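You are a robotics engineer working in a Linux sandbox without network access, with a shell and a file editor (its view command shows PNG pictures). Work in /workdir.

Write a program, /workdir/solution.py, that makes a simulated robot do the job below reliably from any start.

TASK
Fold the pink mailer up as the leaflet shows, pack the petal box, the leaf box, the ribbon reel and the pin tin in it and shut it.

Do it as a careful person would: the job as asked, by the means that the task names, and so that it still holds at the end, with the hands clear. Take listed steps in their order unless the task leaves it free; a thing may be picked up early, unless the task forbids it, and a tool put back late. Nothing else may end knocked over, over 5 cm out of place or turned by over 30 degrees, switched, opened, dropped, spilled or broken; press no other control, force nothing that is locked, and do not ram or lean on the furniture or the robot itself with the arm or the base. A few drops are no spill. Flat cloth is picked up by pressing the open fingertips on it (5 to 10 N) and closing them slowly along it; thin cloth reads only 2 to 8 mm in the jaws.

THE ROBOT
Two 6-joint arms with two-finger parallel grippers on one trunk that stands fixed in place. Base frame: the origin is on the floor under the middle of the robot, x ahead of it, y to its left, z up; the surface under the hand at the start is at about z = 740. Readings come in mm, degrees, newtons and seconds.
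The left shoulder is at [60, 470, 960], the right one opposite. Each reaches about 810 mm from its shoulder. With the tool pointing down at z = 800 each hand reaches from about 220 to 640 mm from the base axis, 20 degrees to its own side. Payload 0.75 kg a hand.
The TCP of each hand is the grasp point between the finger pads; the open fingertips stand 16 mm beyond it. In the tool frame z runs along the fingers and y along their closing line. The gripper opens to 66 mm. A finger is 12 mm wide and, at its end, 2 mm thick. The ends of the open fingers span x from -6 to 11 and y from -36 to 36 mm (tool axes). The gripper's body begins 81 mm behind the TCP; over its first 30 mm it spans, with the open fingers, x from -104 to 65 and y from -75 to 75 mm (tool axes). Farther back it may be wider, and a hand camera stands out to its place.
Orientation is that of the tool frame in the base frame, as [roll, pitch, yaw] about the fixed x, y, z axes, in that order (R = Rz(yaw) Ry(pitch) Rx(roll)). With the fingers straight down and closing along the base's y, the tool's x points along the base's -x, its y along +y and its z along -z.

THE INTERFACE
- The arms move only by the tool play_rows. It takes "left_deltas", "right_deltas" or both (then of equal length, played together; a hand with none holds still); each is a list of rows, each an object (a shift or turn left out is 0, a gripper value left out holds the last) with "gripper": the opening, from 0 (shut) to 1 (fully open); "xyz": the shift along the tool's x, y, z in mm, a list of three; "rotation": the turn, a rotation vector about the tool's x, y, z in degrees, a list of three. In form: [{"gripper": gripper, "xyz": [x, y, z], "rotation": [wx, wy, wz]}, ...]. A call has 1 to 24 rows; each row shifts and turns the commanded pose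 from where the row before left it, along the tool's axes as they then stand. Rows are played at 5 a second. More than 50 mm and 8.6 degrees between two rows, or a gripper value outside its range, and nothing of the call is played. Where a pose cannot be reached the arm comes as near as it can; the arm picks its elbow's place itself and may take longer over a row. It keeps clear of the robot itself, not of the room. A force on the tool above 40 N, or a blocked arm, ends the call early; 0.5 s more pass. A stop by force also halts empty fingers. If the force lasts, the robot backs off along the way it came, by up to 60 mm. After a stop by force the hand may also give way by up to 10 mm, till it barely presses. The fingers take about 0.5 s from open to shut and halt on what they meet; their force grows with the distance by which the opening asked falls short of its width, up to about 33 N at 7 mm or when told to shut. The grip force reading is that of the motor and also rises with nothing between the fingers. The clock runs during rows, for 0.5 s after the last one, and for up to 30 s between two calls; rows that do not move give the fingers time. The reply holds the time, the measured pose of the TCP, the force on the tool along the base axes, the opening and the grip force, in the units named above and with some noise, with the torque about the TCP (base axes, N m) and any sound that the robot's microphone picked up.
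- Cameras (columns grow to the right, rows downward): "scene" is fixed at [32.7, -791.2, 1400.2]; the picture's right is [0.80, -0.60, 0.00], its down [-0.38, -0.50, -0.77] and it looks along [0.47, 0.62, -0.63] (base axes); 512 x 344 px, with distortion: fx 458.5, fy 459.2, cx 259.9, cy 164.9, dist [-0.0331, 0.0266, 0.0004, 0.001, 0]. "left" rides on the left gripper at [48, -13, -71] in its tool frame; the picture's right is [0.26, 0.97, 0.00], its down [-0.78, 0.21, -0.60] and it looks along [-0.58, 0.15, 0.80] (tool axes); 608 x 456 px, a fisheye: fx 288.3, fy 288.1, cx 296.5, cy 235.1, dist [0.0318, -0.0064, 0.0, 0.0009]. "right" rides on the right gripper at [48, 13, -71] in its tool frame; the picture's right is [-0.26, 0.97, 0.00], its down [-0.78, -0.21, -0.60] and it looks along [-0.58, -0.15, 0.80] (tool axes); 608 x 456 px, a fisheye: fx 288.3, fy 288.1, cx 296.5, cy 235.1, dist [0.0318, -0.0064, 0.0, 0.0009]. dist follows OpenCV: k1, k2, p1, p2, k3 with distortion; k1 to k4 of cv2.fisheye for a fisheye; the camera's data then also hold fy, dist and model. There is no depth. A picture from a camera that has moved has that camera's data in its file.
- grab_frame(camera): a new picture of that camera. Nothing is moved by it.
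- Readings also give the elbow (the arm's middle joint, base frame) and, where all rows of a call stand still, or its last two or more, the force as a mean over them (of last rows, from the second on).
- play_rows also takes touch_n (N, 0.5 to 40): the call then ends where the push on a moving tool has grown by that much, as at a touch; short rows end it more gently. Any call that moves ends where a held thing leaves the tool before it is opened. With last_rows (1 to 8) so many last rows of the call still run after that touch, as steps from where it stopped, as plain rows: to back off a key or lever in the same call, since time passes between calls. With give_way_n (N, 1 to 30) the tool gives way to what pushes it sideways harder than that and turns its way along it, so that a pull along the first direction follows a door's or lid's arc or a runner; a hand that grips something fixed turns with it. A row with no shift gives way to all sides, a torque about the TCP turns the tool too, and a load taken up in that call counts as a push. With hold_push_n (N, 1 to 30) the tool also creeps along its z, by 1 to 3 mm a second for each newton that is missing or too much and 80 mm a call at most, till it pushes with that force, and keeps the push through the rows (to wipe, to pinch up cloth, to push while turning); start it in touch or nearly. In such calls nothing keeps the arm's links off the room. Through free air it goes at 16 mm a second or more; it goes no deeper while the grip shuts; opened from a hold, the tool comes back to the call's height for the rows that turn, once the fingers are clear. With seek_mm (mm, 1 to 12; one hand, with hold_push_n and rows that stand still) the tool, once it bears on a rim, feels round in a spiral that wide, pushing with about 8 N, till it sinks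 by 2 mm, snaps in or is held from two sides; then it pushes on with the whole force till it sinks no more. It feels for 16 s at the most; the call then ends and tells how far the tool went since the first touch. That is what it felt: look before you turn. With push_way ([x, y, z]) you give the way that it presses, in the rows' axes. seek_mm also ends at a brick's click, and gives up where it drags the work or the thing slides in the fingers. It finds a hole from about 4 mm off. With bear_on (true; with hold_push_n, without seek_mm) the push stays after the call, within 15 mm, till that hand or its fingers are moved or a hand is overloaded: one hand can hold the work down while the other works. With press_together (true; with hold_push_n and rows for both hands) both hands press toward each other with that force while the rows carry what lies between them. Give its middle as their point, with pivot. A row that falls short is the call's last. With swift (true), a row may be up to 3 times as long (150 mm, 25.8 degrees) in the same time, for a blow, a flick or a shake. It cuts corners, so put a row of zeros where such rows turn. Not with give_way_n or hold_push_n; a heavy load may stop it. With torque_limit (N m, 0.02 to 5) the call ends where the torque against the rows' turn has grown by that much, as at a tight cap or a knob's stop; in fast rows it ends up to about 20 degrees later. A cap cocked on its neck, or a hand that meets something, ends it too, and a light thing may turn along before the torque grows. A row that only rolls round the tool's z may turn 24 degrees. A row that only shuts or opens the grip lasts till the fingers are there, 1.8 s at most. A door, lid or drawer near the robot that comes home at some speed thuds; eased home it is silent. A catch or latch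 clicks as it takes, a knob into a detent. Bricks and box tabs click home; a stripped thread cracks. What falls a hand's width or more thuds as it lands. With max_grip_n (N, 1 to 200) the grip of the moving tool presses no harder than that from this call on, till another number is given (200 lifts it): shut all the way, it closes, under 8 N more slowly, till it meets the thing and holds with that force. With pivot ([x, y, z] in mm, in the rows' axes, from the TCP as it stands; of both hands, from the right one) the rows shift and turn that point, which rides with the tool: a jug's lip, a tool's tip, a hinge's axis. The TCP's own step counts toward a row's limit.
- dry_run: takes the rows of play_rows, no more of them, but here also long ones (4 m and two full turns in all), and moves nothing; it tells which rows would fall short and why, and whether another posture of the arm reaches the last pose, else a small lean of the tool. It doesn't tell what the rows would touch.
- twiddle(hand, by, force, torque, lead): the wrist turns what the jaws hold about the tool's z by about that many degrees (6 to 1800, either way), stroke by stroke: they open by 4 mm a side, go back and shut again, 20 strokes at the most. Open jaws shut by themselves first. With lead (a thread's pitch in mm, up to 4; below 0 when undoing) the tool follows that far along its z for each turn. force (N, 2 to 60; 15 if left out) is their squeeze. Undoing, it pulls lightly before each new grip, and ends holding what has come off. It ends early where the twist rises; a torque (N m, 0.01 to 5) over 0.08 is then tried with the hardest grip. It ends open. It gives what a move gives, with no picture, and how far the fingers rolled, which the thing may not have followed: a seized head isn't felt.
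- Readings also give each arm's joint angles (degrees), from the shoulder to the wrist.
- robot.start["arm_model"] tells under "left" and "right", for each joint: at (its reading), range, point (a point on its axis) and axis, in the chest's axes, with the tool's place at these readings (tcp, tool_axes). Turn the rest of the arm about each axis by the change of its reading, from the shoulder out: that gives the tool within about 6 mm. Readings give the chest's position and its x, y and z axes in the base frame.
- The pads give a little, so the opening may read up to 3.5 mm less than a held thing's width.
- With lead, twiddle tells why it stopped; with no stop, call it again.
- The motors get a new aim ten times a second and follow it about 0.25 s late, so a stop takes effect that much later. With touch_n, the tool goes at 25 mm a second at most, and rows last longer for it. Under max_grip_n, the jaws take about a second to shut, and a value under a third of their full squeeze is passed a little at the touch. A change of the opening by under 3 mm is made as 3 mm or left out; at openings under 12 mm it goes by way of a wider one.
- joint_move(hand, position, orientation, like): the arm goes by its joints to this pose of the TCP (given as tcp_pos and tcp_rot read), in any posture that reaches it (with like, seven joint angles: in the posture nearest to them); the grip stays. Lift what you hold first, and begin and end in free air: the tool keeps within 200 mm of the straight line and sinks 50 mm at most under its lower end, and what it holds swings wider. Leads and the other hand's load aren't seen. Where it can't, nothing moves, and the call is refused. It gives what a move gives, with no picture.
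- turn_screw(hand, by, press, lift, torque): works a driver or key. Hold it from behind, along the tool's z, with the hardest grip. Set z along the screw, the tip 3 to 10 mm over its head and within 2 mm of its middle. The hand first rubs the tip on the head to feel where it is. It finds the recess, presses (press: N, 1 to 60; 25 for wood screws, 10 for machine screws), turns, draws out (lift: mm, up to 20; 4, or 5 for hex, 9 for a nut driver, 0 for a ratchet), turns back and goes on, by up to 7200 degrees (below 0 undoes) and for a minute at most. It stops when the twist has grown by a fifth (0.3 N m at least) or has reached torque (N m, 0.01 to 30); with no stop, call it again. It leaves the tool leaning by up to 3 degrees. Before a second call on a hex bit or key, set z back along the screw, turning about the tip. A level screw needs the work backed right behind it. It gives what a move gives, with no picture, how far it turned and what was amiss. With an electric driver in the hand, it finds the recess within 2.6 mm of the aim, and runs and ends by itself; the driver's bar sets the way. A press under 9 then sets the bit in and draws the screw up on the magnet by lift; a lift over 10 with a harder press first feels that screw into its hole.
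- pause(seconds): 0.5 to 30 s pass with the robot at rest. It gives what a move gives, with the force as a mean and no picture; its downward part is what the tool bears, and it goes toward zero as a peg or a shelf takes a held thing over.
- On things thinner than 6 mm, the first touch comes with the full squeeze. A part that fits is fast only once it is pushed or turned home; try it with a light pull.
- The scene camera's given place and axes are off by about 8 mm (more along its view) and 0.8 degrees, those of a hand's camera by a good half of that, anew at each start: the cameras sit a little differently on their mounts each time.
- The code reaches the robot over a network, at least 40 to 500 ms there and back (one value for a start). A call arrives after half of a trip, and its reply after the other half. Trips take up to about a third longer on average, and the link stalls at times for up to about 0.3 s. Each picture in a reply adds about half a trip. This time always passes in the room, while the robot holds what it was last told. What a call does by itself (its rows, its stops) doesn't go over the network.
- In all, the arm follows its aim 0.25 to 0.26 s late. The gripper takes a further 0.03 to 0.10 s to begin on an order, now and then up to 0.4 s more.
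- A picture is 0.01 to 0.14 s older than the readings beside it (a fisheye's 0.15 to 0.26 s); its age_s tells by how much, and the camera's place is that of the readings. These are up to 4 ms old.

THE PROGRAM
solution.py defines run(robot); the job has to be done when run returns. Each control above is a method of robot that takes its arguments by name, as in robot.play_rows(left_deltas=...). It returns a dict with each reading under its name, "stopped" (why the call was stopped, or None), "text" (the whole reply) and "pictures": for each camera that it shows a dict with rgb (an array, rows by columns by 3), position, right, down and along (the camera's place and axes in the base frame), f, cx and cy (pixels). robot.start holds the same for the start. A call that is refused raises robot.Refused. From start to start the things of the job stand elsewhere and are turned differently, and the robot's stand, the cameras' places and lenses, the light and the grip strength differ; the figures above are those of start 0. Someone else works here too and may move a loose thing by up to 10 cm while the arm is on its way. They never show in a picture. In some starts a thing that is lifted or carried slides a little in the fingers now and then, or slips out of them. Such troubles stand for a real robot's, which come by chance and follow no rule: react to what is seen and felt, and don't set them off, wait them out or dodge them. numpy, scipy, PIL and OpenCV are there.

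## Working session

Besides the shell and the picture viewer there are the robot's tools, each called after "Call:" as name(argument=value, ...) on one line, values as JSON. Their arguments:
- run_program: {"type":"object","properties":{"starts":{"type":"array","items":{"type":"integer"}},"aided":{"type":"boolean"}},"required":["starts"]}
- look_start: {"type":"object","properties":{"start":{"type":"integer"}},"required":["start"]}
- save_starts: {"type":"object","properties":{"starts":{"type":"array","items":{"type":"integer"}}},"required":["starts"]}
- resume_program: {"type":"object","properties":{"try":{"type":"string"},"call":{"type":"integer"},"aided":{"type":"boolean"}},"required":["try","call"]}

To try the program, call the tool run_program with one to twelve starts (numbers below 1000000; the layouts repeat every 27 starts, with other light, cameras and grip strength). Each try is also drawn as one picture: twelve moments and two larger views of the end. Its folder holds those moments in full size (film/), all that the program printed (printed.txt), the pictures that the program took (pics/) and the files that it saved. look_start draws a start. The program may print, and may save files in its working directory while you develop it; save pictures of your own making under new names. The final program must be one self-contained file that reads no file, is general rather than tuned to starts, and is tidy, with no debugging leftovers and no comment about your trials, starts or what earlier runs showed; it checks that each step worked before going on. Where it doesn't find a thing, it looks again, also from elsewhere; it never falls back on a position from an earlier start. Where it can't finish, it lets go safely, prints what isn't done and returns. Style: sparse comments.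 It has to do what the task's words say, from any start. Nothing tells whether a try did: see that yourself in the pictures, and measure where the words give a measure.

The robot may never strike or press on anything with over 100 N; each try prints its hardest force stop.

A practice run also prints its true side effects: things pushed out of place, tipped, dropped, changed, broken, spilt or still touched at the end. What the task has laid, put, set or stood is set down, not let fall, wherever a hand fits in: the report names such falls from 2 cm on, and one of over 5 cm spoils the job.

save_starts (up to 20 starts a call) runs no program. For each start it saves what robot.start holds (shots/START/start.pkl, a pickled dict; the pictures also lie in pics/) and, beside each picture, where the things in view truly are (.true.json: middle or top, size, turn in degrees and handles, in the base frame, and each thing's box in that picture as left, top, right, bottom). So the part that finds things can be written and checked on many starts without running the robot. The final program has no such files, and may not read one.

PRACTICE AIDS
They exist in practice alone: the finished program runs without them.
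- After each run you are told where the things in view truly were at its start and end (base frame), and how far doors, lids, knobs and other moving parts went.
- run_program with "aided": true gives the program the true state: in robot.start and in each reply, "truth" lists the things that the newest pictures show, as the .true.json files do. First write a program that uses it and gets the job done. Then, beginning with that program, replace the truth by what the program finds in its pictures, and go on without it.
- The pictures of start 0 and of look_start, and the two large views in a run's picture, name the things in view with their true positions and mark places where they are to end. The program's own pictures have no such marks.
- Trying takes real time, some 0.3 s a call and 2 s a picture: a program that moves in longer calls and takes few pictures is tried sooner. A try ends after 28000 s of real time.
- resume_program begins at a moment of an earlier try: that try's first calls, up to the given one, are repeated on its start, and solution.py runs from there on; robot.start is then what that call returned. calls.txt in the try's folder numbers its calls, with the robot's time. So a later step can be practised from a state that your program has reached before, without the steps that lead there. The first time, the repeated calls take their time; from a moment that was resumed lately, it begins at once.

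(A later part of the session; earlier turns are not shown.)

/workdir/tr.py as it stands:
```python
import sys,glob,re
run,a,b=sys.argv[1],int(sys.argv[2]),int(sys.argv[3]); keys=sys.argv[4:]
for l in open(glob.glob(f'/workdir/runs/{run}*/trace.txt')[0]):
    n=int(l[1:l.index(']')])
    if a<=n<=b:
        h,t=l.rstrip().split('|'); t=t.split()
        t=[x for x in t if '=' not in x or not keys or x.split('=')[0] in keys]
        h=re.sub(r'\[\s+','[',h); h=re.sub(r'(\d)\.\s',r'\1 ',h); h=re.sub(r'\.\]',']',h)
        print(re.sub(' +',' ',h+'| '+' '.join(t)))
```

```bash
cd /workdir && python3 tr.py 058_start14 484 504 L T B; echo; python3 tr.py 058_start15 495 515 L T B; echo; python3 tr.py 058_start16 513 524 L T B; echo;  python3 tr.py 058_start15 446 481 L Rw Lw
```

```text
[484] look>swing:1216 l p[-129.6 -6.7 183.6] e[-0.1 0.6 -1.4] F[-0 1 -4] w65.5 | M360,2,741 -91 t0 B=91 L=24 T=5
[485] look>swing:1216 l p[-129.6 -6.8 136 ] e[-0 0.5 1 ] F[0 0 3] w65.5 | M360,2,741 -91 t0 B=91 L=24 T=5
[487] travel>swing:1216 l p[-131.7 -7.5 182.5] e[-0.7 -0.6 -2.5] F[-1 0 -5] w55.7 | M360,2,741 -91 t0 B=91 L=24 T=5
[488] travel>swing:1216 l p[-18.9 44.3 219.3] e[0.2 0.2 1.3] F[-7 -9 -2] w55.7 | M360,2,741 -92 t0 B=91 L=24 T=5
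[489] fold_flap>approach:1230 l p[-8.3 40.3 197.6] e[0.2 0.3 1.9] F[1 1 3] w55.7 | M360,2,741 -92 t0 B=91 L=24 T=5
[490] approach>settle:455 l p[-8.9 39.5 193.9] e[-0.5 -0.5 -1.8] F[2 2 2] w55.7 | M360,2,741 -92 t0 B=91 L=24 T=5
[491] approach>settle:455 l p[-8.6 39.9 196.1] e[-0.1 -0.1 0.4] F[-7 -8 -2] w55.7 | M360,2,741 -92 t0 B=91 L=24 T=5
[492] attempt>fold_flap:2142 l p[0 25.5 138.9] e[0 14.5 21.1] F[-8 -11 19] w51.6 | M362,-1,745 -92 t4 B=90 L=40 T=8
[493] attempt>fold_flap:2143 l p[-3.6 12 159.2] e[-3.6 5.9 -2.4] F[-2 -1 -2] w57.1 | M348,6,741 -89 t0 B=91 L=26 T=8
[494] attempt>fold_flap:2144 l p[-18.2 13.3 198 ] e[0.8 -0.3 -3.8] F[0 0 -4] w57.1 | M348,6,741 -89 t0 B=91 L=25 T=9
[495] look>swing:1216 l p[-129.7 -6.8 134.7] e[-0.3 0.8 -0.3] F[4 5 -2] w66.1 | M348,6,741 -89 t0 B=91 L=25 T=9
[497] travel>swing:1216 l p[-126.8 8.3 183.8] e[-0.8 0.3 -1.2] F[-1 0 -4] w56.0 | M349,6,741 -89 t0 B=91 L=25 T=9
[498] travel>swing:1216 l p[-18.4 40.7 218.8] e[0.6 0.1 0.9] F[-7 -7 -2] w56.0 | M349,6,741 -89 t0 B=91 L=24 T=9
[499] fold_flap>approach:1230 l p[-8.4 37.5 196.1] e[0.1 1.1 0.4] F[-1 1 3] w56.0 | M349,6,741 -90 t0 B=91 L=24 T=9
[500] attempt>fold_flap:2142 l p[-3 19.1 120.6] e[-3 8.6 2.8] F[-4 -8 8] w51.3 | M357,4,742 -94 t0 B=90 L=28 T=117
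[501] attempt>fold_flap:2143 l p[0.5 4.8 157.9] e[0.5 -0.7 -3.7] F[-1 -1 -4] w55.1 | M357,4,741 -94 t0 B=90 L=27 T=62
[502] attempt>fold_flap:2144 l p[-18.7 13.2 198.5] e[0.3 0.1 -3.2] F[-1 -1 -4] w55.1 | M357,4,741 -94 t0 B=90 L=27 T=62
[503] look>swing:1216 l p[-129 -1.9 134.8] e[1.4 0.9 -0.2] F[5 5 -2] w66.1 | M357,4,741 -94 t0 B=91 L=26 T=62

[495] look>swing:1216 l p[-128.3 -12 182.7] e[-0.1 0.7 -2.3] F[-0 -1 -3] w66.1 | M358,3,742 -94 t0 B=91 L=25 T=7
[496] look>swing:1216 l p[-126.9 -13.3 135.2] e[1.3 -0.5 0.2] F[1 2 3] w66.1 | M358,3,741 -94 t0 L=25 T=7
[498] travel>swing:1216 l p[-127.3 -15.6 182.6] e[1.1 -0.6 -2.4] F[-1 -2 -6] w56.0 | M358,3,741 -94 t0 B=91 L=25 T=7
[499] travel>swing:1216 l p[-19.8 41.8 217.5] e[-0.8 0.5 -0.4] F[-8 -10 -3] w56.0 | M357,3,741 -94 t0 B=91 L=25 T=7
[500] fold_flap>approach:1230 l p[-9.2 38.4 197.2] e[-0.7 1.1 1.7] F[1 2 4] w56.0 | M357,3,741 -94 t0 B=91 L=25 T=7
[501] approach>settle:455 l p[-7.8 38.4 195.5] e[0.7 1.1 -0.1] F[1 1 2] w56.0 | M357,3,741 -94 t0 B=91 L=25 T=7
[502] attempt>fold_flap:2142 l p[-16.7 39.1 116 ] e[-16.7 29 -1.4] F[0 2 3] w49.5 | M361,0,741 -93 t0 B=91 L=35 T=11
[503] attempt>fold_flap:2143 l p[-3.4 8.2 155.5] e[-3.4 3.4 -5.8] F[-3 -3 -3] w55.4 | M350,4,741 -90 t0 B=91 L=32 T=11
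[504] attempt>fold_flap:2144 l p[-19.1 11.9 196.9] e[-0.1 -0.1 -4.5] F[2 2 -3] w55.4 | M350,4,741 -90 t0 B=91 L=31 T=11
[505] look>swing:1216 l p[-126.7 -14.5 133.5] e[0.9 0.6 -1.5] F[5 7 -1] w66.1 | M350,4,741 -90 t0 B=91 L=30 T=11
[507] travel>swing:1216 l p[-19.5 25 264.1] e[-0.5 0.3 -1.7] F[-7 -6 -3] w56.0 | M350,3,741 -90 t0 B=91 L=29 T=11
[508] travel>swing:1216 l p[-18.6 24.5 215.8] e[0.5 -0.2 -0.1] F[2 1 4] w56.0 | M351,3,741 -90 t0 B=91 L=28 T=11
[509] fold_flap>approach:1230 l p[-8.5 23.5 194.5] e[-0.1 1 1.1] F[2 2 2] w56.0 | M351,3,741 -91 t0 B=91 L=28 T=11
[510] approach>settle:455 l p[-8.4 22.4 192.4] e[0.1 -0.1 -0.9] F[2 2 2] w56.0 | M351,3,741 -91 t0 B=91 L=28 T=11
[511] attempt>fold_flap:2142 l p[-3.8 17.2 116.6] e[-3.8 11.7 2.9] F[-5 -10 7] w51.8 | M361,3,742 -98 t0 B=90 L=33 T=117
[512] attempt>fold_flap:2143 l p[-0.2 -4.5 151.7] e[-0.2 -1.2 -5.2] F[-0 -2 -4] w57.1 | M360,3,741 -98 t0 B=91 L=29 T=62
[513] attempt>fold_flap:2144 l p[-19.3 0.5 192.3] e[-0.2 -0.1 -5.2] F[-0 -2 -5] w57.1 | M360,3,741 -98 t0 B=91 L=29 T=62
[514] look>swing:1216 l p[-129 -5.3 132.6] e[0.8 0.7 -2.4] F[5 5 -2] w66.1 | M360,3,741 -98 t0 B=91 L=28 T=62

[513] look>swing:1216 l p[-128.4 -14.2 184.9] e[-0.5 0.2 -0.1] F[-0 1 -4] w66.0 | M365,7,741 -94 t0 B=91 L=25 T=7
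[514] look>swing:1216 l p[-127.1 -15 136.5] e[0.7 -0.6 1.5] F[-0 1 2] w66.0 | M365,7,741 -94 t0 B=91 L=25 T=7
[516] travel>swing:1216 l p[-129.5 -15.8 184.5] e[0.2 -0.1 -0.5] F[-0 1 -4] w56.0 | M365,7,741 -94 t0 B=91 L=25 T=7
[517] travel>swing:1216 l p[-19 41.6 219.3] e[0.1 0.7 1.5] F[-7 -8 -2] w56.0 | M365,7,741 -94 t0 B=91 L=25 T=7
[518] fold_flap>approach:1230 l p[-8.9 37 197.6] e[-0.4 0.1 2.1] F[1 1 2] w56.0 | M365,7,741 -95 t0 B=91 L=25 T=7
[519] approach>settle:455 l p[-7.7 35.8 195.5] e[0.7 -1.1 -0 ] F[-1 1 2] w56.0 | M365,7,741 -95 t0 B=91 L=25 T=7
[520] attempt>fold_flap:2142 l p[-0.9 15.3 121.4] e[-0.9 5.2 4 ] F[-4 -12 9] w52.0 | M369,6,742 -98 t1 B=90 L=30 T=117
[521] attempt>fold_flap:2143 l p[-0.1 5 159.4] e[-0.1 0.3 -1.8] F[-3 -4 -2] w54.2 | M369,6,741 -98 t0 B=90 L=28 T=62
[522] attempt>fold_flap:2144 l p[-17.8 11.9 198.5] e[1.2 0 -2.8] F[1 0 -4] w54.2 | M369,6,741 -98 t0 B=91 L=28 T=62
[523] look>swing:1216 l p[-127.5 -14.1 135.1] e[0.1 1.3 0.1] F[4 6 -2] w66.0 | M369,6,741 -98 t0 B=91 L=27 T=62

[447] park>swing:1216 r p[368.9 -56.1 212.7] e[0.9 1.7 2.7] F[-2 4 1] w66.1 | M365,-1,741 -89 t0
[448] travel>swing:1216 l p[-133.8 116.3 100 ] e[-0.2 0.1 -0.3] F[-1 -8 3] w50.0 | M365,-1,741 -89 t0 L=-53
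[449] take_lid>approach:1230 l p[-124.9 112.7 96.5] e[-0.4 -0.1 -1.2] F[-2 -8 3] w50.0 | M365,-1,741 -89 t0 L=-53
[450] take_over_lid>take_lid:2059 l p[-53 87 76.7] e[-1 1 -0.5] F[-4 -6 4] w50.0 | M365,-1,741 -89 t0 L=-53
[451] take_over_lid>take_lid:2060 l p[-51.6 86.8 77.7] e[0.4 0.8 0.5] F[-4 -8 4] w2.0 | M366,-1,741 -89 t0 L=-53
[453] take_lid>swing_lid:2048 l p[-52.4 49.6 92 ] e[-0.4 -1.7 0.1] F[2 5 6] w2.0 | M365,0,741 -90 t0 L=7
[454] look>swing:1216 r p[131.1 14.9 134.9] e[1.3 0.7 -0.1] F[3 -5 0] w66.1 | M365,0,741 -90 t0 L=7
[456] travel>swing:1216 r p[146.7 64.4 184.2] e[1.3 2.5 -0.6] F[-1 1 1] w0.0 | M365,1,741 -90 t0 L=8
[457] travel>swing:1216 r p[147.7 64.5 134.1] e[2.4 2.6 -0.8] F[-1 1 2] w0.0 | M365,1,741 -90 t0 L=8
[458] pinch_wing>approach:1230 r p[122.7 63 126.2] e[0.6 -0.2 0.6] F[3 -5 3] w0.0 | M365,1,741 -90 t0 L=8
[459] take_over_lid>pinch_wing:2091 r p[56 56 116.5] e[9 13.1 1.5] F[6 -3 4] w14.8 | M360,7,741 -95 t0 L=8 Rw=25
[460] take_over_lid>pinch_wing:2092 r p[51.8 49.9 114.8] e[4.7 7 -0.3] F[6 -4 3] w0.0 | M361,7,741 -94 t0 L=8 Rw=24
[461] pinch_wing>open_fork:2071 r p[51.6 50 114.9] e[4.6 7.2 -0.1] F[5 -3 3] w0.0 | M361,7,741 -94 t0 L=8 Rw=24
[462] pinch_wing>open_fork:2072 r p[56.2 37.9 116.6] e[9.2 20.7 5.3] F[-3 12 -1] w64.6 | M347,8,741 -105 t0 L=20 Lw=3 Rw=24
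[463] open_fork>let_go:1244 r p[56.2 37.5 116.7] e[9.2 20.3 5.4] F[-4 10 -2] w64.6 | M347,8,741 -105 t0 L=20 Lw=3 Rw=24
[464] open_fork>let_go:1248 r p[100.9 19.1 130.2] e[2.9 4.9 -1.5] F[-3 5 -4] w65.9 | M348,4,742 -101 t0 L=15 Rw=29
[466] look>swing:1216 r p[182.6 43.7 185.2] e[-0.4 0.8 0 ] F[-2 1 -3] w66.1 | M356,1,742 -93 t0 L=8 Rw=23
[467] look>swing:1216 r p[140.6 43.1 111 ] e[0.6 0.9 1 ] F[3 -4 2] w66.1 | M356,1,741 -93 t0 L=8 Rw=23
[469] travel>swing:1216 r p[138.2 56.8 158.1] e[-0.2 0.2 -1.9] F[1 0 -5] w0.0 | M357,1,742 -93 t0 L=8 Rw=23
[471] travel>swing:1216 r p[151.3 47.2 131.2] e[0.8 0.1 -1.8] F[-1 1 2] w0.0 | M357,1,741 -93 t0 L=8 Rw=23
[472] pinch_wing>approach:1230 r p[127.5 48.4 124.7] e[0.2 -0.2 1 ] F[2 -4 3] w0.0 | M357,1,742 -93 t0 L=8 Rw=23
[473] take_over_lid>pinch_wing:2091 r p[47.6 42.5 114.2] e[0.6 1.9 -0.6] F[4 -3 1] w13.7 | M359,2,742 -92 t0 L=8 Rw=162
[474] take_over_lid>pinch_wing:2092 r p[47.2 43.5 114.8] e[0.2 3 -0.1] F[6 -4 3] w6.1 | M358,2,742 -93 t0 L=8 Rw=172
[475] take_over_lid>pinch_wing:2099 r p[47.4 42.7 114.5] e[0.3 2.2 -0.4] F[0 1 8] w6.1 | M358,2,742 -93 t0 L=9 Rw=172
[476] take_over_lid>let_go:1244 l p[-52.4 50.4 90 ] e[0.4 -5.6 -1.9] F[-1 0 -2] w2.3 | M359,3,742 -93 t0 L=8 Rw=172
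[477] take_over_lid>let_go:1246 l p[-52 52 92.6] e[0.7 -4 0.7] F[-0 -2 -0] w40.3 | M359,3,741 -93 t0 L=9 Rw=172
[478] take_over_lid>let_go:1248 l p[-134.3 47.7 127.6] e[-0.4 1.5 -2.1] F[2 5 -4] w40.3 | M359,3,741 -93 t0 L=9 Rw=172
[479] look>swing:1216 l p[-135.4 46 177.1] e[-1.6 -0.2 -2.6] F[-0 -1 -5] w66.1 | M359,3,741 -93 t0 L=9 Rw=172
[480] look>swing:1216 l p[-129.4 9.1 133.2] e[-1.1 1.8 -1.8] F[-1 -1 -5] w66.1 | M359,3,741 -93 t0 L=10 Rw=172
```

```bash
cd /workdir && cat src/c_model.py src/e_space.py; cat ed.py
```

```text
# ---------------------------------------------------------------- the mailer

# The mailer's frame: origin in the middle of the floor, x to the right, y toward the lid, z up.
POSE = ('x', 'y', 'yaw')
CARD = 2.8
HALF_L, HALF_W, EAR_X, WALL_H, LID_L, WING_X = 88.3, 54.5, 85.0, 52.8, 105.4, 77.3


def mirrored(points):
    return [(-x, y) for x, y in reversed(points)]


def make_panels():
    """Name: parent, a point and the axis of its crease, outline on the flat blank, cut edges."""
    notch = [(10.3 * cos(a), -107.7 + 10.3 * sin(a)) for a in (180, 135, 90, 45, 0)]
    flap = [(72.6, 212.7), (72.6, 240), (70.1, 249), (63, 256.9), (52, 260.5)]
    slots = [edge for x in (-81.8, 81.8) for y in (-28.6, 28.6) for edge in (
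        [(x - 2.2, y - 10.5), (x - 2.2, y + 10.5)], [(x + 2.2, y + 10.5), (x + 2.2, y - 10.5)],
        [(x + 1.5, y - 11.4), (x - 1.5, y - 11.4)], [(x - 1.5, y + 11.4), (x + 1.5, y + 11.4)])]
    rim = [(-85, -107.7)] + notch + [(85, -107.7)]
    panels = {
        'floor': (None, None, None, [(-88.3, -54.5), (88.3, -54.5), (88.3, 54.5), (-88.3, 54.5)], slots),
        'front': ('floor', (0, -54.5), -EX, rim + [(85, -54.5), (-85, -54.5)], [rim]),
        'back': ('floor', (0, 54.5), EX, [(-85, 54.5), (85, 54.5), (85, 107.3), (-85, 107.3)], []),
        'lid': ('back', (0, 107.3), EX, [(-77.3, 107.3), (77.3, 107.3), (77.3, 212.7), (-77.3, 212.7)], []),
        'flap': ('lid', (0, 212.7), EX, flap + mirrored(flap), [flap + mirrored(flap)])}
    ear = [(85, 58), (131, 58), (135.5, 62), (135.5, 89.5), (110, 104), (85, 105.4)]
    front_ear = [(x, -y) for x, y in reversed(ear)]
    wing = [(77.3, 108.5), (84, 111), (91.6, 115), (100.1, 122.4), (110, 135), (121, 154), (121.1, 191.5), (77.3, 206.7)]
    outer = [(88.3, -56), (141.4, -56), (141.4, 56), (88.3, 56)]
    inner = [(148.1, -51.7), (199.4, -48.9), (199.4, 48.9), (148.1, 51.7)]
    for name, parent, x, outline, cuts in (
            ('front ear', 'front', 85, front_ear, [front_ear]),
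            ('back ear', 'back', 85, ear, [ear]),
            ('wing', 'lid', 77.3, wing, [wing[1:]]),
            ('outer', 'floor', 88.3, outer, [outer[:2], outer[2:]]),
            ('top', 'outer', 141.4, [(141.4, -52), (148.1, -51.7), (148.1, 51.7), (141.4, 52)], []),
            ('inner', 'top', 148.1, inner, [inner[:2] + [(199.4, -41)], [(199.4, -15), (199.4, 15)], [(199.4, 41)] + inner[2:]])):
        own = parent in ('outer', 'top')
        panels['right ' + name] = ('right ' * own + parent, (x, 0), -EY, outline, cuts)
        panels['left ' + name] = ('left ' * own + parent, (-x, 0), EY, mirrored(outline), [mirrored(c) for c in cuts])
    return panels


def edge_samples(cuts, spacing=4.0):
    points, normals = [], []
    for cut in cuts:
        for a, b in zip(np.array(cut[:-1], float), np.array(cut[1:], float)):
            n, t = max(1, int(norm(b - a) / spacing)), unit(b - a)
            points += [np.r_[a + (b - a) * (i + 0.5) / n, 0] for i in range(n)]
            normals += [vec(t[1], -t[0], 0)] * n
    return np.reshape(points, (-1, 3)), np.reshape(normals, (-1, 3))


PANELS = make_panels()
CREASES = [name for name in PANELS if name != 'floor']
EDGES = {name: edge_samples(panel[4]) for name, panel in PANELS.items()}
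FLAT_POINTS, FLAT_NORMALS = (np.concatenate([e[i] for e in EDGES.values()]) for i in (0, 1))


class Mailer:
    def __init__(self, x, y, yaw):
        self.state = dict.fromkeys(CREASES, 0.0)
        self.state.update(x=x, y=y, yaw=yaw)

    def frames(self, **changes):
        """For each panel, the turn and shift that take it from the flat blank to where it is."""
        s = {**self.state, **changes}
        out = {'floor': (rot_z(s['yaw']), vec(s['x'], s['y'], TABLE + CARD / 2))}
        for name in CREASES:
            parent, point, axis = PANELS[name][:3]
            R, p = out[parent]
            turn, point = rot(axis * s[name]), vec(*point, 0)
            out[name] = R @ turn, p + R @ (point - turn @ point)
        return out

    @property
    def place(self):
        return vec(*(self.state[name] for name in POSE))

    @property
    def R(self):
        return rot_z(self.state['yaw'])

    def at(self, x, y, z=0.0):
        """The world's point for a point in the mailer's frame; z counts from the table."""
        return self.R @ vec(x, y, z) + vec(self.state['x'], self.state['y'], TABLE)

    def local(self, p):
        return (p - self.at(0, 0)) @ self.R

    def hand_pose(self, point, lean, camera):
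        return self.at(*point), self.R @ leaning(lean, camera)


# ---------------------------------------------------------------- colours and edges in pictures

TABLE_GREEN = vec(109, 132, 109)


def prepare(camera):
    """Balances the picture by the table's green and sorts its pixels by colour."""
    if hasattr(camera, 'pink'):
        return
    rgb, gain = camera.rgb.astype(np.float32), np.ones(3, np.float32)
    soft = cv2.blur(rgb, (3, 3))
    for least in (0.012, 0.035):
        pixels = soft[::4, ::4].reshape(-1, 3) * gain
        light = pixels.sum(1)
        table = (pixels[:, 1] - np.maximum(pixels[:, 0], pixels[:, 2]) > least * light) & (light > 150)
        if table.mean() > 0.02:
            gain *= TABLE_GREEN / np.median(pixels[table], 0)
    camera.light = rgb @ gain
    camera.pink = np.maximum(rgb[..., 0] * gain[0] - rgb[..., 1] * gain[1], 0)
    r, g, b = (soft * gain).transpose(2, 0, 1)
    light = r + g + b
    green = (g - np.maximum(r, b) > 0.022 * light + 2.5) & (np.abs(r - b) < 0.1 * light)
    card = (r - g > 0.035 * light + 11) & (g > 0.52 * r) & (b > 0.85 * g)
    red = (g <= 0.52 * r) & (r > 45) & (b < 0.7 * r) & (b > 0.6 * g)
    yellow = (r - b > 0.13 * light) & (g > 0.65 * r) & (g - b > 0.09 * light) & (light > 120)
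    blue = (b - r > 0.1 * light) & (b - g > 0.04 * light) & (light > 110)
    plain = ~(green | card | red | yellow | blue)
    dark = plain & (light < 230)
    camera.colours = dict(green=green, card=card, red=red, crimson=red & (g < 0.42 * r), yellow=yellow, blue=blue, dark=dark, white=plain & (light > 380))
    camera.hidden = cv2.dilate(cv2.erode(dark.astype(np.uint8), np.ones((9, 9))), np.ones((15, 15)))


def evidence(camera, **weights):
    prepare(camera)
    return sum(camera.colours[name] * np.float32(weight) for name, weight in weights.items())


def across(camera, points, tangents, normals):
    """Where edge points show in the picture, the outward way across the edge there, and whether they can be seen."""
    prepare(camera)
    uv = camera.project(points)
    t = camera.project(points + tangents) - uv
    n = np.stack([t[:, 1], -t[:, 0]], 1) / (np.linalg.norm(t, axis=1)[:, None] + 1e-9)
    n *= np.sign(((camera.project(points + normals) - uv) * n).sum(1))[:, None]
    return uv, n, in_view(camera, uv)


def in_view(camera, uv):
    inside = (uv > 4).all(1) & (uv < camera.size - 5).all(1)
    return inside & (map_coordinates(camera.hidden, uv.T[::-1], order=0, cval=1) == 0)


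def find_edges(camera, points, tangents, normals, reach):
    """Searches across each projected edge point for the place where pink ends."""
    uv, n, _ = across(camera, points, tangents, normals)
    s = np.arange(-reach - 4, reach + 4.01, 0.5)
    grid = (uv[:, None] + n[:, None] * s[None, :, None]).transpose(2, 0, 1)[::-1]
    pink, light = (map_coordinates(image, grid, order=1) for image in (camera.pink, camera.light))
    drop = -gaussian_filter1d(pink, 1.5, axis=1, order=1)
    k = (drop * np.exp(-0.5 * (s / (0.9 * reach)) ** 2))[:, 6:-6].argmax(1) + 6
    i = np.arange(len(points))
    before, peak, after = drop[i, k - 1], drop[i, k], drop[i, k + 1]
    found = uv + n * (s[k] + 0.5 * np.clip((before - after) / (2 * (before - 2 * peak + after) - 1e-9), -1, 1))[:, None]
    ok = (pink[i, k - 5] > 0.06 * light[i, k - 5]) & (peak > 1.5) & (peak >= np.maximum(before, after))
    ok &= np.minimum(pink[i, k + 2], pink[i, k + 5]) < 0.6 * pink[i, k - 5]
    return found, n, ok & in_view(camera, found)


def flat_edges(state):
    R = rot_z(state[2])
    normals = FLAT_NORMALS @ R.T
    return FLAT_POINTS @ R.T + vec(state[0], state[1], TABLE + CARD), np.cross(EZ, normals), normals


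def solve(residuals, x, prior, spread, scale, rounds=4):
    """Robust least squares with a Gaussian prior; gives the solution, its residuals and its covariance."""
    x = x.copy()
    for _ in range(rounds):
        r = residuals(x)
        J = np.stack([(residuals(x + 0.02 * e) - r) / 0.02 for e in np.eye(len(x))], 1)
        step = np.zeros(len(x))
        for _ in range(3):
            w = 1 / (scale ** 2 + (r + J @ step) ** 2)
            H = J.T @ (J * w[:, None]) + np.diag(spread ** -2.0)
            step = -np.linalg.solve(H, J.T @ (w * r) + (x - prior) / spread ** 2)
        x += step
        if np.abs(step).max() < 0.3:
            break
    return x, residuals(x), np.linalg.inv(H)


# ---------------------------------------------------------------- room for the hands

PLATE_X, PLATE_Z = 185.0, 875.0


def box_corners(xs, ys, zs):
    return np.array([(x, y, z) for x in xs for y in ys for z in zs], float) - TIP


def solid(corners):
    return corners, np.unique(ConvexHull(corners).equations.round(4), axis=0)


FINGER = np.array([(-1.5, 0, 16), (8.3, 0, 16), (-1.5, 2.3, 16), (8.3, 2.3, 16), (-31, 8, -65), (-31, 30, -65),
                   (28, 6, -45), (28, 26, -45), (-31, 8, -81), (28, 8, -81), (-31, 32, -81), (28, 32, -81)]) - TIP
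FINGERS = solid(FINGER), solid(FINGER * (1, -1, 1))
CASING = [solid(box_corners(*spans)) for spans in (
    ((-40, 32), (-75, 75), (-81, -125)), ((-122, -40), (-24, 24), (-87, -153)),
    ((32, 67), (-28, 28), (-78, -112)), ((-42, 42), (-45, 45), (-125, -235)))]


def casing_points():
    steps = np.linspace(0, 1, 6)
    weights = np.array([[a * b * c for a in (1 - u, u) for b in (1 - v, v) for c in (1 - w, w)]
                        for u in steps for v in steps for w in steps if {u, v, w} & {0, 1}])
    return np.concatenate([weights @ corners for corners, _ in CASING])


CASING_POINTS = casing_points()


def hand_points(pose, width):
    finger = np.concatenate([FINGER, (FINGER[:4] + FINGER[8:]) / 2, (3 * FINGER[:4] + FINGER[8:]) / 4]) + EY * width / 2
    return np.concatenate([CASING_POINTS, finger, finger * (1, -1, 1)]) @ pose[1].T + pose[0]


def gaps(pose, width, points):
    """About how far the points are from the fingers and from the rest of the hand."""
    local = (points - pose[0]) @ pose[1]
    local = local[np.abs(local - (0, 0, -120)).max(1) < 170]

    def gap(planes, points):
        return (points @ planes[:, :3].T + planes[:, 3]).max(1).min(initial=50)

    return (min(gap(planes, local - EY * s * width / 2) for (_, planes), s in zip(FINGERS, (1, -1))),
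            min(gap(planes, local) for _, planes in CASING))


def panel_points(outline, spacing=8.0):
    outline = np.array(outline, np.float32)
    low, high = outline.min(0), outline.max(0)
    grid = [(x, y) for x in np.arange(low[0] + 3, high[0], spacing) for y in np.arange(low[1] + 3, high[1], spacing)]
    inside = [(x, y, 0) for x, y in grid if cv2.pointPolygonTest(outline, (float(x), float(y)), False) > 0]
    return np.concatenate([inside, edge_samples([list(outline) + [outline[0]]], spacing / 2)[0]])


SURFACES = {name: panel_points(panel[3]) for name, panel in PANELS.items()}


def mailer_points(mailer, without=(), **changes):
    return np.concatenate([SURFACES[name] @ R.T + p for name, (R, p) in mailer.frames(**changes).items() if name not in without])


def plate_gap(arm, q, width):
    p, R = forward(arm.hand, q)
    points = hand_points((p + R @ TIP, R), width)
    return np.maximum(points[:, 0] - PLATE_X, points[:, 2] - PLATE_Z).min()
def sub(f,*pairs):
    f='/workdir/'+(f if '.' in f else 'src/'+f+'.py'); s=open(f).read()
    for a,b in zip(pairs[::2],pairs[1::2]):
        assert s.count(a)==1,(f,a,s.count(a)); s=s.replace(a,b)
    open(f,'w').write(s)
def between(f,a,b,new):
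    f='/workdir/'+(f if '.' in f else 'src/'+f+'.py'); s=open(f).read(); i=s.index(a); j=len(s) if b is None else s.index(b,i); open(f,'w').write(s[:i]+new+s[j:])
```

```bash
cd /workdir && cat src/d_calib.py src/f_sight.py
```

```text
# ---------------------------------------------------------------- finding the blank, calibrating the arms

def top_view(camera, image, xs, ys, z=TABLE):
    X, Y = np.meshgrid(xs, ys, indexing='ij')
    uv = camera.project(np.stack([X, Y, np.full_like(X, z)], -1)).astype(np.float32)
    return cv2.remap(image, uv[..., 0], uv[..., 1], cv2.INTER_LINEAR)


def match_blank(cameras, yaws, middle, reach, cell=5.0):
    """The place and turn at which the flat blank best covers pink and leaves the table green."""
    half = int(300 / cell)
    xs, ys = (c + cell * np.arange(-half - int(reach / cell), half + int(reach / cell) + 1) for c in middle[:2])
    seen = sum(top_view(c, evidence(c, card=1, green=-1), xs, ys) for c in cameras)
    best = (-np.inf,)
    for yaw in yaws:
        shape = np.zeros((2 * half + 1, 2 * half + 1), np.uint8)
        for panel in PANELS.values():
            corners = np.array(panel[3]) @ rot_z(yaw)[:2, :2].T / cell + half
            cv2.fillPoly(shape, [np.round(corners[:, ::-1] * 16).astype(np.int32)], 1, shift=4)
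        shape = 2.0 * shape - cv2.dilate(shape, np.ones((9, 9)))
        _, score, _, (j, i) = cv2.minMaxLoc(cv2.matchTemplate(seen, shape.astype(np.float32), cv2.TM_CCORR))
        best = max(best, (score * cell ** 2, xs[i + half], ys[j + half], float(yaw)))
    return best[0], vec(*best[1:])


def align_camera(camera, blank):
    """Finds the flat blank's edges in one picture by moving the camera freely until they fit."""
    _, seen = match_blank([camera], blank[2] + np.arange(-18, 19, 2), blank, 60, 4.0)
    turn = rot_z(blank[2] - seen[2])
    p = turn @ (camera.p - vec(*seen[:2], 0)) + vec(*blank[:2], 0)
    R, x = turn @ camera.R, np.zeros(6)
    camera.p, camera.R = p, R
    points, tangents, normals = flat_edges(blank)
    for reach in (30, 20, 12, 8, 5, 3):
        found, n, ok = find_edges(camera, points, tangents, normals, reach)

        def residuals(x):
            camera.p, camera.R = p + x[:3], rot(x[3:]) @ R
            return ((camera.project(points[ok]) - found[ok]) * n[ok]).sum(1)

        if ok.sum() < 50:
            return False
        x, r, _ = solve(residuals, x, np.zeros(6), vec(15, 15, 15, 4, 4, 4), reach / 6)
    good = np.abs(r) < 1
    keep = np.flatnonzero(ok)[good]
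    camera.matches = keep, found[keep], n[keep]
    return good.mean() > 0.8 and good.sum() > 60


def finger_edges(width):
    """Points, tangents and inward points along the open fingers' outlines, in the tool's frame."""
    lines = (((-1.5, 0, 16.1), (-23.0, 5.9, -44.1), np.linspace(0.03, 1, 14)),
             ((8.3, 2.3, 16.1), (16.5, 19.4, -24.1), np.linspace(0.05, 1, 14)),
             ((-1.5, 0, 16.1), (8.3, 0, 16.1), np.linspace(0.2, 0.8, 5)))
    rows = []
    for mirror in (vec(1, 1, 1), vec(1, -1, 1)):
        for a, b, shares in lines:
            a, b, inside = ((vec(*v) + EY * width / 2) * mirror for v in (a, b, (4, 3, -4)))
            t = unit(b - a)
            rows += [(p, t, inside + t * ((p - inside) @ t)) for p in a + (b - a) * shares[:, None]]
    return np.array(rows).transpose(1, 0, 2)


def fit_mount(arm, cameras):
    """Where the hand's camera really sits, from how it sees the hand's own fingers."""
    (p, R), x = arm.mount, np.zeros(6)
    points, tangents, inside = finger_edges(arm.width)
    camera, i = cameras[0], np.arange(len(points))
    for other in cameras:
        prepare(other)
    light = np.mean([other.light for other in cameras], 0)

    def seen(x, points):
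        camera.p, camera.R = p + x[:3], rot(x[3:]) @ R
        return camera.project(points)

    for reach in (50, 40, 25, 15, 8, 4, 3):
        uv = seen(x, points)
        t = seen(x, points + tangents) - uv
        n = np.stack([t[:, 1], -t[:, 0]], 1) / np.linalg.norm(t, axis=1)[:, None]
        n *= np.sign(((uv - seen(x, inside)) * n).sum(1))[:, None]
        s = np.arange(-reach - 3, reach + 3.01, 0.5)
        v = map_coordinates(light, (uv[:, None] + n[:, None] * s[None, :, None]).transpose(2, 0, 1)[::-1], order=1, mode='nearest')
        rise = gaussian_filter1d(v, 1.5, axis=1, order=1)
        k = (rise / (np.roll(v, 5, 1) + 30) * np.exp(-0.5 * (s / reach) ** 2))[:, 6:-6].argmax(1) + 6
        k += np.stack([rise[i, k + j] for j in range(-2, 3)], 1).argmax(1) - 2
        before, peak, after = rise[i, k - 1], rise[i, k], rise[i, k + 1]
        found = uv + n * (s[k] + 0.5 * np.clip((before - after) / (2 * (before - 2 * peak + after) - 1e-9), -1, 1))[:, None]
        x, r, _ = solve(lambda x: ((seen(x, points) - found) * n).sum(1)[peak > 5] / 2, x, np.zeros(6),
                        vec(4, 4, 5, 0.3, 0.3, 0.3), reach / 10)
    arm.mount = p + x[:3], rot(x[3:]) @ R


def fit_arms(arms, cameras, blank, mounts):
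    """Joint offsets, camera mounts and the blank's place from the edges found in all pictures."""
    def residuals(x):
        for arm, mount, own in zip(arms, mounts, (x[3:15], x[15:])):
            arm.offset = own[:6].copy()
            arm.mount = mount[0] + own[6:9], rot(own[9:]) @ mount[1]
        points, out = flat_edges(x[:3])[0], []
        for camera in cameras:
            camera.arm.place_camera(camera, camera.q)
            keep, found, n = camera.matches
            out.append(((camera.project(points[keep]) - found) * n).sum(1) / 6)
        return np.concatenate(out)

    prior = np.r_[blank, np.zeros(24)]
    spread = np.r_[30, 30, 5, [1, 1, 1, 3, 3, 6, 0.3, 0.3, 0.3, 0.25, 0.25, 0.25] * 2]
    x = prior
    for scale in (3, 0.6, 0.2):
        x, r, _ = solve(residuals, x, prior, spread, scale, 6)
    parts = np.split(np.abs(r) * 6, np.cumsum([len(camera.matches[0]) for camera in cameras])[:-1])
    return x[:3], [float(np.median(part)) for part in parts]


# ---------------------------------------------------------------- following the mailer in pictures

RASTER = vec(-210, -115)


def lineage(name):
    return [name] + lineage(PANELS[name][0]) if name else []


def panel_rims(name):
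    """Points and outward normals all round a panel, and which of them lie on a cut edge."""
    outline, (cut, normals) = PANELS[name][3], EDGES[name]
    points, outward = edge_samples([outline + outline[:1]])
    rest = np.array([np.linalg.norm(cut - p, axis=1).min(initial=9) > 2.5 for p in points])
    return np.r_[cut, points[rest]], np.r_[normals, outward[rest]], np.arange(len(cut) + rest.sum()) < len(cut)


def panel_raster():
    labels = np.zeros((420, 385), np.uint8)
    for k, panel in enumerate(PANELS.values()):
        cv2.fillPoly(labels, [np.round((np.array(panel[3]) - RASTER)[:, ::-1]).astype(np.int32)], k + 1)
    return labels


def outline_points(outline):
    pairs = zip(np.array(outline, float), np.roll(outline, -1, 0))
    return np.array([np.r_[a + (b - a) * t, 0] for a, b in pairs for t in np.linspace(0, 1, 2 + int(norm(b - a) / 25))[:-1]])


RIMS = [panel_rims(name) for name in PANELS]
OWNERS = np.concatenate([[k] * len(rim[0]) for k, rim in enumerate(RIMS)])
CUT = np.concatenate([rim[2] for rim in RIMS])
LABELS = panel_raster()
OUTLINES = [outline_points(panel[3]) for panel in PANELS.values()]
MOVED_BY = {name: np.array([name in lineage(other) for other in PANELS]) for name in CREASES}


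def first_hit(frames, origin, points):
    """For the rays to the points, the share of the way at which each first meets the card."""
    nearest = np.full(len(points), np.inf)
    for k, (R, p) in enumerate(frames.values()):
        o, v = (origin - p) @ R, (points - origin) @ R
        t = -o[2] / (v[:, 2] + 1e-9)
        i, j = np.clip(o[:2] + v[:, :2] * t[:, None] - RASTER + 0.5, 0, vec(*LABELS.shape) - 1).astype(int).T
        nearest = np.where((LABELS[i, j] == k + 1) & (t > 0), np.minimum(nearest, t), nearest)
    return nearest


def visible_edges(frames, camera, panels=None):
    """The cut edges and the outline of the mailer that the camera should see, and the panel of each point."""
    rims = [(points @ R.T + p, normals @ R.T, np.tile(R[:, 2] * np.sign((camera.p - p) @ R[:, 2]), (len(points), 1)))
            for (R, p), (points, normals, _) in zip(frames.values(), RIMS)]
    use = np.ones(len(OWNERS), bool) if panels is None else panels[OWNERS]
    points, normals, faces = (np.concatenate(part)[use] for part in zip(*rims))
    tangents, sight = np.cross(faces, normals), points - camera.p
    sight /= np.linalg.norm(sight, axis=1)[:, None]
    out = np.cross(tangents, sight)
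    slant = np.linalg.norm(out, axis=1)
    out *= (np.sign((out * normals).sum(1)) / (slant + 1e-9))[:, None]
    edges = points + np.where(CUT[use, None], faces, out) * CARD / 2
    beyond = edges + out * np.where(CUT[use, None], 3, 0.3)
    inner, outer = np.split(first_hit(frames, camera.p, np.r_[points + faces * 1.6 - normals * 2, beyond]), 2)
    behind = (outer - 1) * np.linalg.norm(points - camera.p, axis=1)
    keep = (inner > 1) & (slant > 0.3) & np.where(CUT[use], behind > np.where(OWNERS[use] == 0, -3, 7), np.isinf(outer))
    # A rim's corrugation hides the outline that lies close behind it.
    rims, others = np.flatnonzero(keep & CUT[use]), np.flatnonzero(keep & ~CUT[use])
    alongside = (sight[others] @ sight[rims].T > cos(1.3)) & (np.abs(tangents[others] @ tangents[rims].T) > 0.9)
    keep[others[alongside.any(1)]] = False
    return edges[keep], tangents[keep], out[keep], OWNERS[use][keep]


def silhouette(frames, camera, scale=1.0):
    mask = np.zeros((camera.size[::-1] * scale).astype(int), np.uint8)
    points = np.concatenate([outline @ R.T + p for outline, (R, p) in zip(OUTLINES, frames.values())])
    corners = np.round(((camera.project(points) + 0.5) * scale - 0.5) * 16).astype(np.int32)
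    for polygon in np.split(corners, np.cumsum([len(outline) for outline in OUTLINES])[:-1]):
        cv2.fillPoly(mask, [polygon], 1, shift=4)
    return mask


def overlap(frames, camera):
    """How well the mailer's shape covers pink and nothing else, in pixels."""
    if not hasattr(camera, 'shape'):
        camera.shape = cv2.resize(evidence(camera, card=1, green=-1, white=-0.5), None, None, 0.5, 0.5, cv2.INTER_AREA)
    return 4 * float(camera.shape[silhouette(frames, camera, 0.5) > 0].sum())


def edge_match(frames, camera, panels):
    """The length, in pixels, along which the panels' edges lie where pink ends."""
    if not hasattr(camera, 'smooth'):
        camera.smooth = cv2.GaussianBlur(camera.pink, (0, 0), 0.8)
    points, tangents, normals, _ = visible_edges(frames, camera, panels)
    uv, n, seen = across(camera, points, tangents, normals)
    pink = np.array([map_coordinates(camera.smooth, (uv + n * s).T[::-1], order=1) for s in (-3, 0.5, 2, 3.5)])
    drop = np.clip((pink[0] - pink[1:].min(0)) / (pink[0] + 15), 0, 0.5) * 2
    length = np.linalg.norm(camera.project(points + tangents * 4) - uv, axis=1)
    return float(((drop - 0.3) * length)[seen].sum())


def scan(mailer, name, prior, spread, values, score):
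    low, high = (-np.inf, np.inf) if name in POSE else (-75, 135) if name.endswith(('ear', 'lid')) else (-8, 135)
    values = np.unique(np.clip(values, low, high))
    merit = [score(mailer.frames(**{name: value})) - 60 * ((value - prior) / spread) ** 2 for value in values]
    mailer.state[name] = float(values[int(np.argmax(merit))])


def refine(mailer, cameras, prior, spreads, reaches):
    """Fits the mailer and, within their play, the cameras to the edges. Gives the share of edges that fit."""
    names = list(spreads)
    spread = np.concatenate([[spreads[name] for name in names]] + [camera.play for camera in cameras])
    for reach in reaches:
        frames, rows, misses, seen = mailer.frames(), [], [], []
        for i, camera in enumerate(cameras):
            points, tangents, normals, owners = visible_edges(frames, camera)
            found, n, ok = find_edges(camera, points, tangents, normals, reach)
            uv = camera.project(points)
            g = np.stack([((camera.project(points + e) - uv) * n).sum(1) for e in np.eye(3)], 1)
            J = np.zeros((len(points), len(spread)))
            for k, name in enumerate(names):
                if name in ('x', 'y'):
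                    J[:, k] = g[:, POSE.index(name)]
                    continue
                parent, point, axis = ('floor', (0, 0), EZ) if name == 'yaw' else PANELS[name][:3]
                R, p = frames[parent]
                J[:, k] = np.cross(points - R @ vec(*point, 0) - p, g) @ R @ axis * np.pi / 180
                J[:, k] *= name == 'yaw' or MOVED_BY[name][owners]
            J[:, len(names) + 6 * i:][:, :6] = -np.c_[g, np.cross(points - camera.p, g) * np.pi / 180]
            rows.append(J[ok])
            misses.append(((uv - found) * n).sum(1)[ok])
            seen.append((owners[in_view(camera, uv) | ok], owners[ok]))
        J, r = np.concatenate(rows), np.concatenate(misses)
        x = np.concatenate([[mailer.state[name] - prior[name] for name in names]] + [camera.slip for camera in cameras])
        step = np.zeros(len(x))
        for scale in np.geomspace(reach / 2, max(0.7, reach / 8), 5):
            w = 0.3 / (scale ** 2 + (r + J @ step) ** 2) ** 2 * scale ** 2
            H = J.T @ (J * w[:, None]) + np.diag(spread ** -2.0)
            step = -np.linalg.solve(H, J.T @ (w * r) + x / spread ** 2)
        for name, change in zip(names, step):
            mailer.state[name] += change
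        for camera, change in zip(cameras, step[len(names):].reshape(-1, 6)):
            camera.slip, camera.p, camera.R = camera.slip + change, camera.p + change[:3], rot(change[3:]) @ camera.R
    due, found = (np.concatenate(part) for part in zip(*seen))
    fitting = found[np.abs(r + J @ step) < 1.5]
    doubt = dict(zip(names, np.sqrt(np.diag(np.linalg.inv(H)))))
    for name in names[3:]:
        if MOVED_BY[name][fitting].sum() < max(5, 0.3 * MOVED_BY[name][due].sum()):
            doubt[name] = spreads[name]
    return len(fitting) / (len(due) + 20), doubt


def track(mailer, cameras, spreads):
    """Updates the mailer's place and angles, each believed to within its spread. Gives the fit and the new spreads."""
    prior, spreads = dict(mailer.state), {name: spreads[name] for name in POSE + tuple(CREASES) if spreads[name]}
    loose = [name for name in spreads if spreads[name] >= (2 if name in POSE else 7)]

    def cover(frames):
        return sum(overlap(frames, camera) for camera in cameras)

    for width, count in ((2.4, 13), (1.5, 11), (0.5, 7), (0.2, 5)):
        for name in loose:
            values = mailer.state[name] + spreads[name] * np.linspace(-width, width, count)
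            scan(mailer, name, prior[name], spreads[name], values, cover)
    refine(mailer, cameras, prior, spreads, (14, 9, 6))
    hinges = [name for name in loose if name not in POSE]
    for _ in range(2):
        for name in hinges:
            values = mailer.state[name] + np.arange(-200, 200, 2.5)
            values = values[(np.abs(values - prior[name]) < 2.8 * spreads[name]) | (values == mailer.state[name])]
            scan(mailer, name, prior[name], spreads[name], values,
                 lambda frames: cover(frames) + 8 * sum(edge_match(frames, camera, MOVED_BY[name]) for camera in cameras))
        fit, doubt = refine(mailer, cameras, prior, spreads, (7, 4, 3))
        if all(doubt[name] < 4 for name in hinges):
            break
    return fit, doubt


# ---------------------------------------------------------------- the table and the things on it

CELL = 10.0
GRID_X, GRID_Y = np.arange(60, 901, CELL), np.arange(-640, 641, CELL)
GRID = np.stack(np.meshgrid(GRID_X, GRID_Y, indexing='ij'), -1)


def disc(radius):
    span = np.arange(-int(radius), int(radius) + 1)
    return (np.hypot(*np.meshgrid(span, span)) <= radius).astype(np.uint8)


def footprint(mailer):
    mask = np.zeros(GRID.shape[:2], np.uint8)
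    for outline, (R, p) in zip(OUTLINES, mailer.frames().values()):
        cells = ((outline @ R.T + p)[:, :2] - GRID[0, 0]) / CELL
        cv2.fillPoly(mask, [np.round(cells[:, ::-1] * 16).astype(np.int32)], 1, shift=4)
    return mask


class Table:
    """Where the table top is open, where its near edge runs and how far back it is clear of the leaflet."""

    def __init__(self, cameras, mailer):
        green = [top_view(c, cv2.blur(evidence(c, green=1), (5, 5)), GRID_X, GRID_Y) > 0.7 for c in cameras]
        bare = cv2.morphologyEx(np.any(green, 0).astype(np.uint8), cv2.MORPH_OPEN, np.ones((3, 3)))
        self.open = cv2.morphologyEx(bare | footprint(mailer), cv2.MORPH_CLOSE, disc(5), borderValue=0)
        near = np.abs(GRID_Y) < 400
        self.edge = float(np.percentile(GRID_X[bare.argmax(0)][near & bare.any(0)], 30))
        beyond = (GRID_X > self.edge + 220)[:, None] & (self.open == 0)
        seen = self.open[np.searchsorted(GRID_X, self.edge + 220)] > 0
        if seen.sum() < 30:
            raise Failed('the table is not to be seen')
        ends = np.interp(GRID_Y, GRID_Y[seen], np.where(beyond.any(0), GRID_X[beyond.argmax(0)], GRID_X[-1])[seen])
        self.ends = cv2.erode(ends[None].astype(np.float32), np.ones((1, 5)))[0] - CELL / 2

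    def room_behind(self, points):
        """The leaflet leans back, so that there is more room higher up."""
        return (np.interp(points[:, 1], GRID_Y, self.ends) + 0.55 * (points[:, 2] - TABLE) - points[:, 0]).min()


class Thing:
    def __init__(self, name, colour, length, width, height):
        self.name, self.colour, self.length, self.width, self.height = name, colour, length, width, height
        self.round = length == width
        self.place, self.base = None, 0.0
        rim = [(cos(a), sin(a)) for a in range(0, 360, 15)] if self.round else [(1, 1), (-1, 1), (-1, -1), (1, -1)]
        self.rim = np.array(rim) * (length / 2, width / 2)
        # The tin's sides mirror what is around it: only its top can be told by colour.
        self.shape = np.array([(x, y, z) for z in (height - 1 if colour == 'white' else 0, height) for x, y in self.rim])

    def middle(self, height=0.0):
        return vec(*self.place[:2], TABLE + self.base + height)

    def corners(self, place, scale=1.0):
        return self.shape * (scale, scale, 1) @ rot_z(place[2]).T + vec(*place[:2], TABLE + self.base)

    def points(self):
        rim = edge_samples([list(self.rim) + [self.rim[0]]])[0] @ rot_z(self.place[2]).T
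        return np.concatenate([rim + self.middle(z) for z in (2, self.height / 2, self.height)])

    def mask(self, camera, place, scale=1.0):
        mask = np.zeros(camera.rgb.shape[:2], np.uint8)
        corners = np.round(camera.project(self.corners(place, scale)) * 16).astype(np.int32)
        return cv2.fillConvexPoly(mask, cv2.convexHull(corners), 1, shift=4)

    def sort_pixels(self, camera, mailer):
        """The pixels of the thing's colour, those of what it may stand on, and the pale ones of lettering and rims."""
        prepare(camera)
        c = camera.colours
        if self.base:
            # In their shade the mailer's inner walls look almost red.
            ground = np.any([c[name] for name in ('green', 'card', 'red', 'yellow', 'blue') if name != self.colour], 0)
            own = cv2.morphologyEx(c['crimson' if self.colour == 'red' else self.colour].astype(np.uint8), cv2.MORPH_CLOSE, disc(4)) > 0
            return own, ground & ~own, c['white'] & ~own
        blank = (cv2.dilate(silhouette(mailer.frames(), camera), disc(4)) > 0) & (c['card'] | c['white'])
        own = (c[self.colour] | c['card'] & (self.colour == 'red')) & ~blank
        return own, c['green'] | blank, c['white'] & ~blank & ~own

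    def fit(self, camera, pixels, start):
        """Fits the thing's outline to one picture. Gives its place and how sure that is, from 0 to 1."""
        own, ground, pale = pixels
        image = own.astype(np.float32) - ground * np.float32(0.8) + pale * np.float32(0.3)

        def score(place):
            return cv2.sumElems(image * self.mask(camera, place))[0]

        turns = [0] if self.round else range(0, 180, 15)
        place = max((start + vec(x, y, turn) for turn in turns for x in (-12, 0, 12) for y in (-12, 0, 12)), key=score)
        best = score(place)
        for step in (6, 3, 1.5, 0.7):
            for _ in range(8):
                trials = [place + way * sign * step for way in (EX, EY, EZ * 1.5)[:3 - self.round] for sign in (1, -1)]
                scores = [score(trial) for trial in trials]
                if max(scores) <= best:
                    break
                best, place = max(scores), trials[int(np.argmax(scores))]
        inside = self.mask(camera, place) > 0
        around = (self.mask(camera, place, 1.6) > 0) & (self.mask(camera, place, 1.25) == 0)
        uv = camera.project(self.corners(place))
        if inside.sum() < 60 or (uv < -15).any() or (uv > camera.size + 15).any():
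            return place, 0.0
        filled = 0.3 + 0.7 * (own | pale)[inside].mean() - 1.2 * ground[inside].mean() - 2 * own[around].mean()
        return place, float(min(1, own[inside].mean() * 3) * min(1, 0.2 + ground[around].mean()) * filled)

    def find(self, camera, mailer, allowed):
        """Fits at the likeliest places in one picture."""
        cell, pixels = CELL / 2, self.sort_pixels(camera, mailer)
        xs, ys = np.arange(GRID_X[0], GRID_X[-1] + 1, cell), np.arange(GRID_Y[0], GRID_Y[-1] + 1, cell)
        own = top_view(camera, pixels[0].astype(np.float32), xs, ys, TABLE + self.base + self.height)
        ring = disc(13) - np.pad(disc(10), 3)
        merit = cv2.filter2D(own, -1, disc(4) / disc(4).sum()) - 3 * cv2.filter2D(own, -1, ring / ring.sum())
        merit = merit[::2, ::2] * allowed
        for _ in range(2):
            peak = np.unravel_index(merit.argmax(), merit.shape)
            if merit[peak] > 0.12:
                yield self.fit(camera, pixels, vec(*GRID[peak], 0))
            merit[np.linalg.norm(GRID - GRID[peak], axis=-1) < 60] = 0
```

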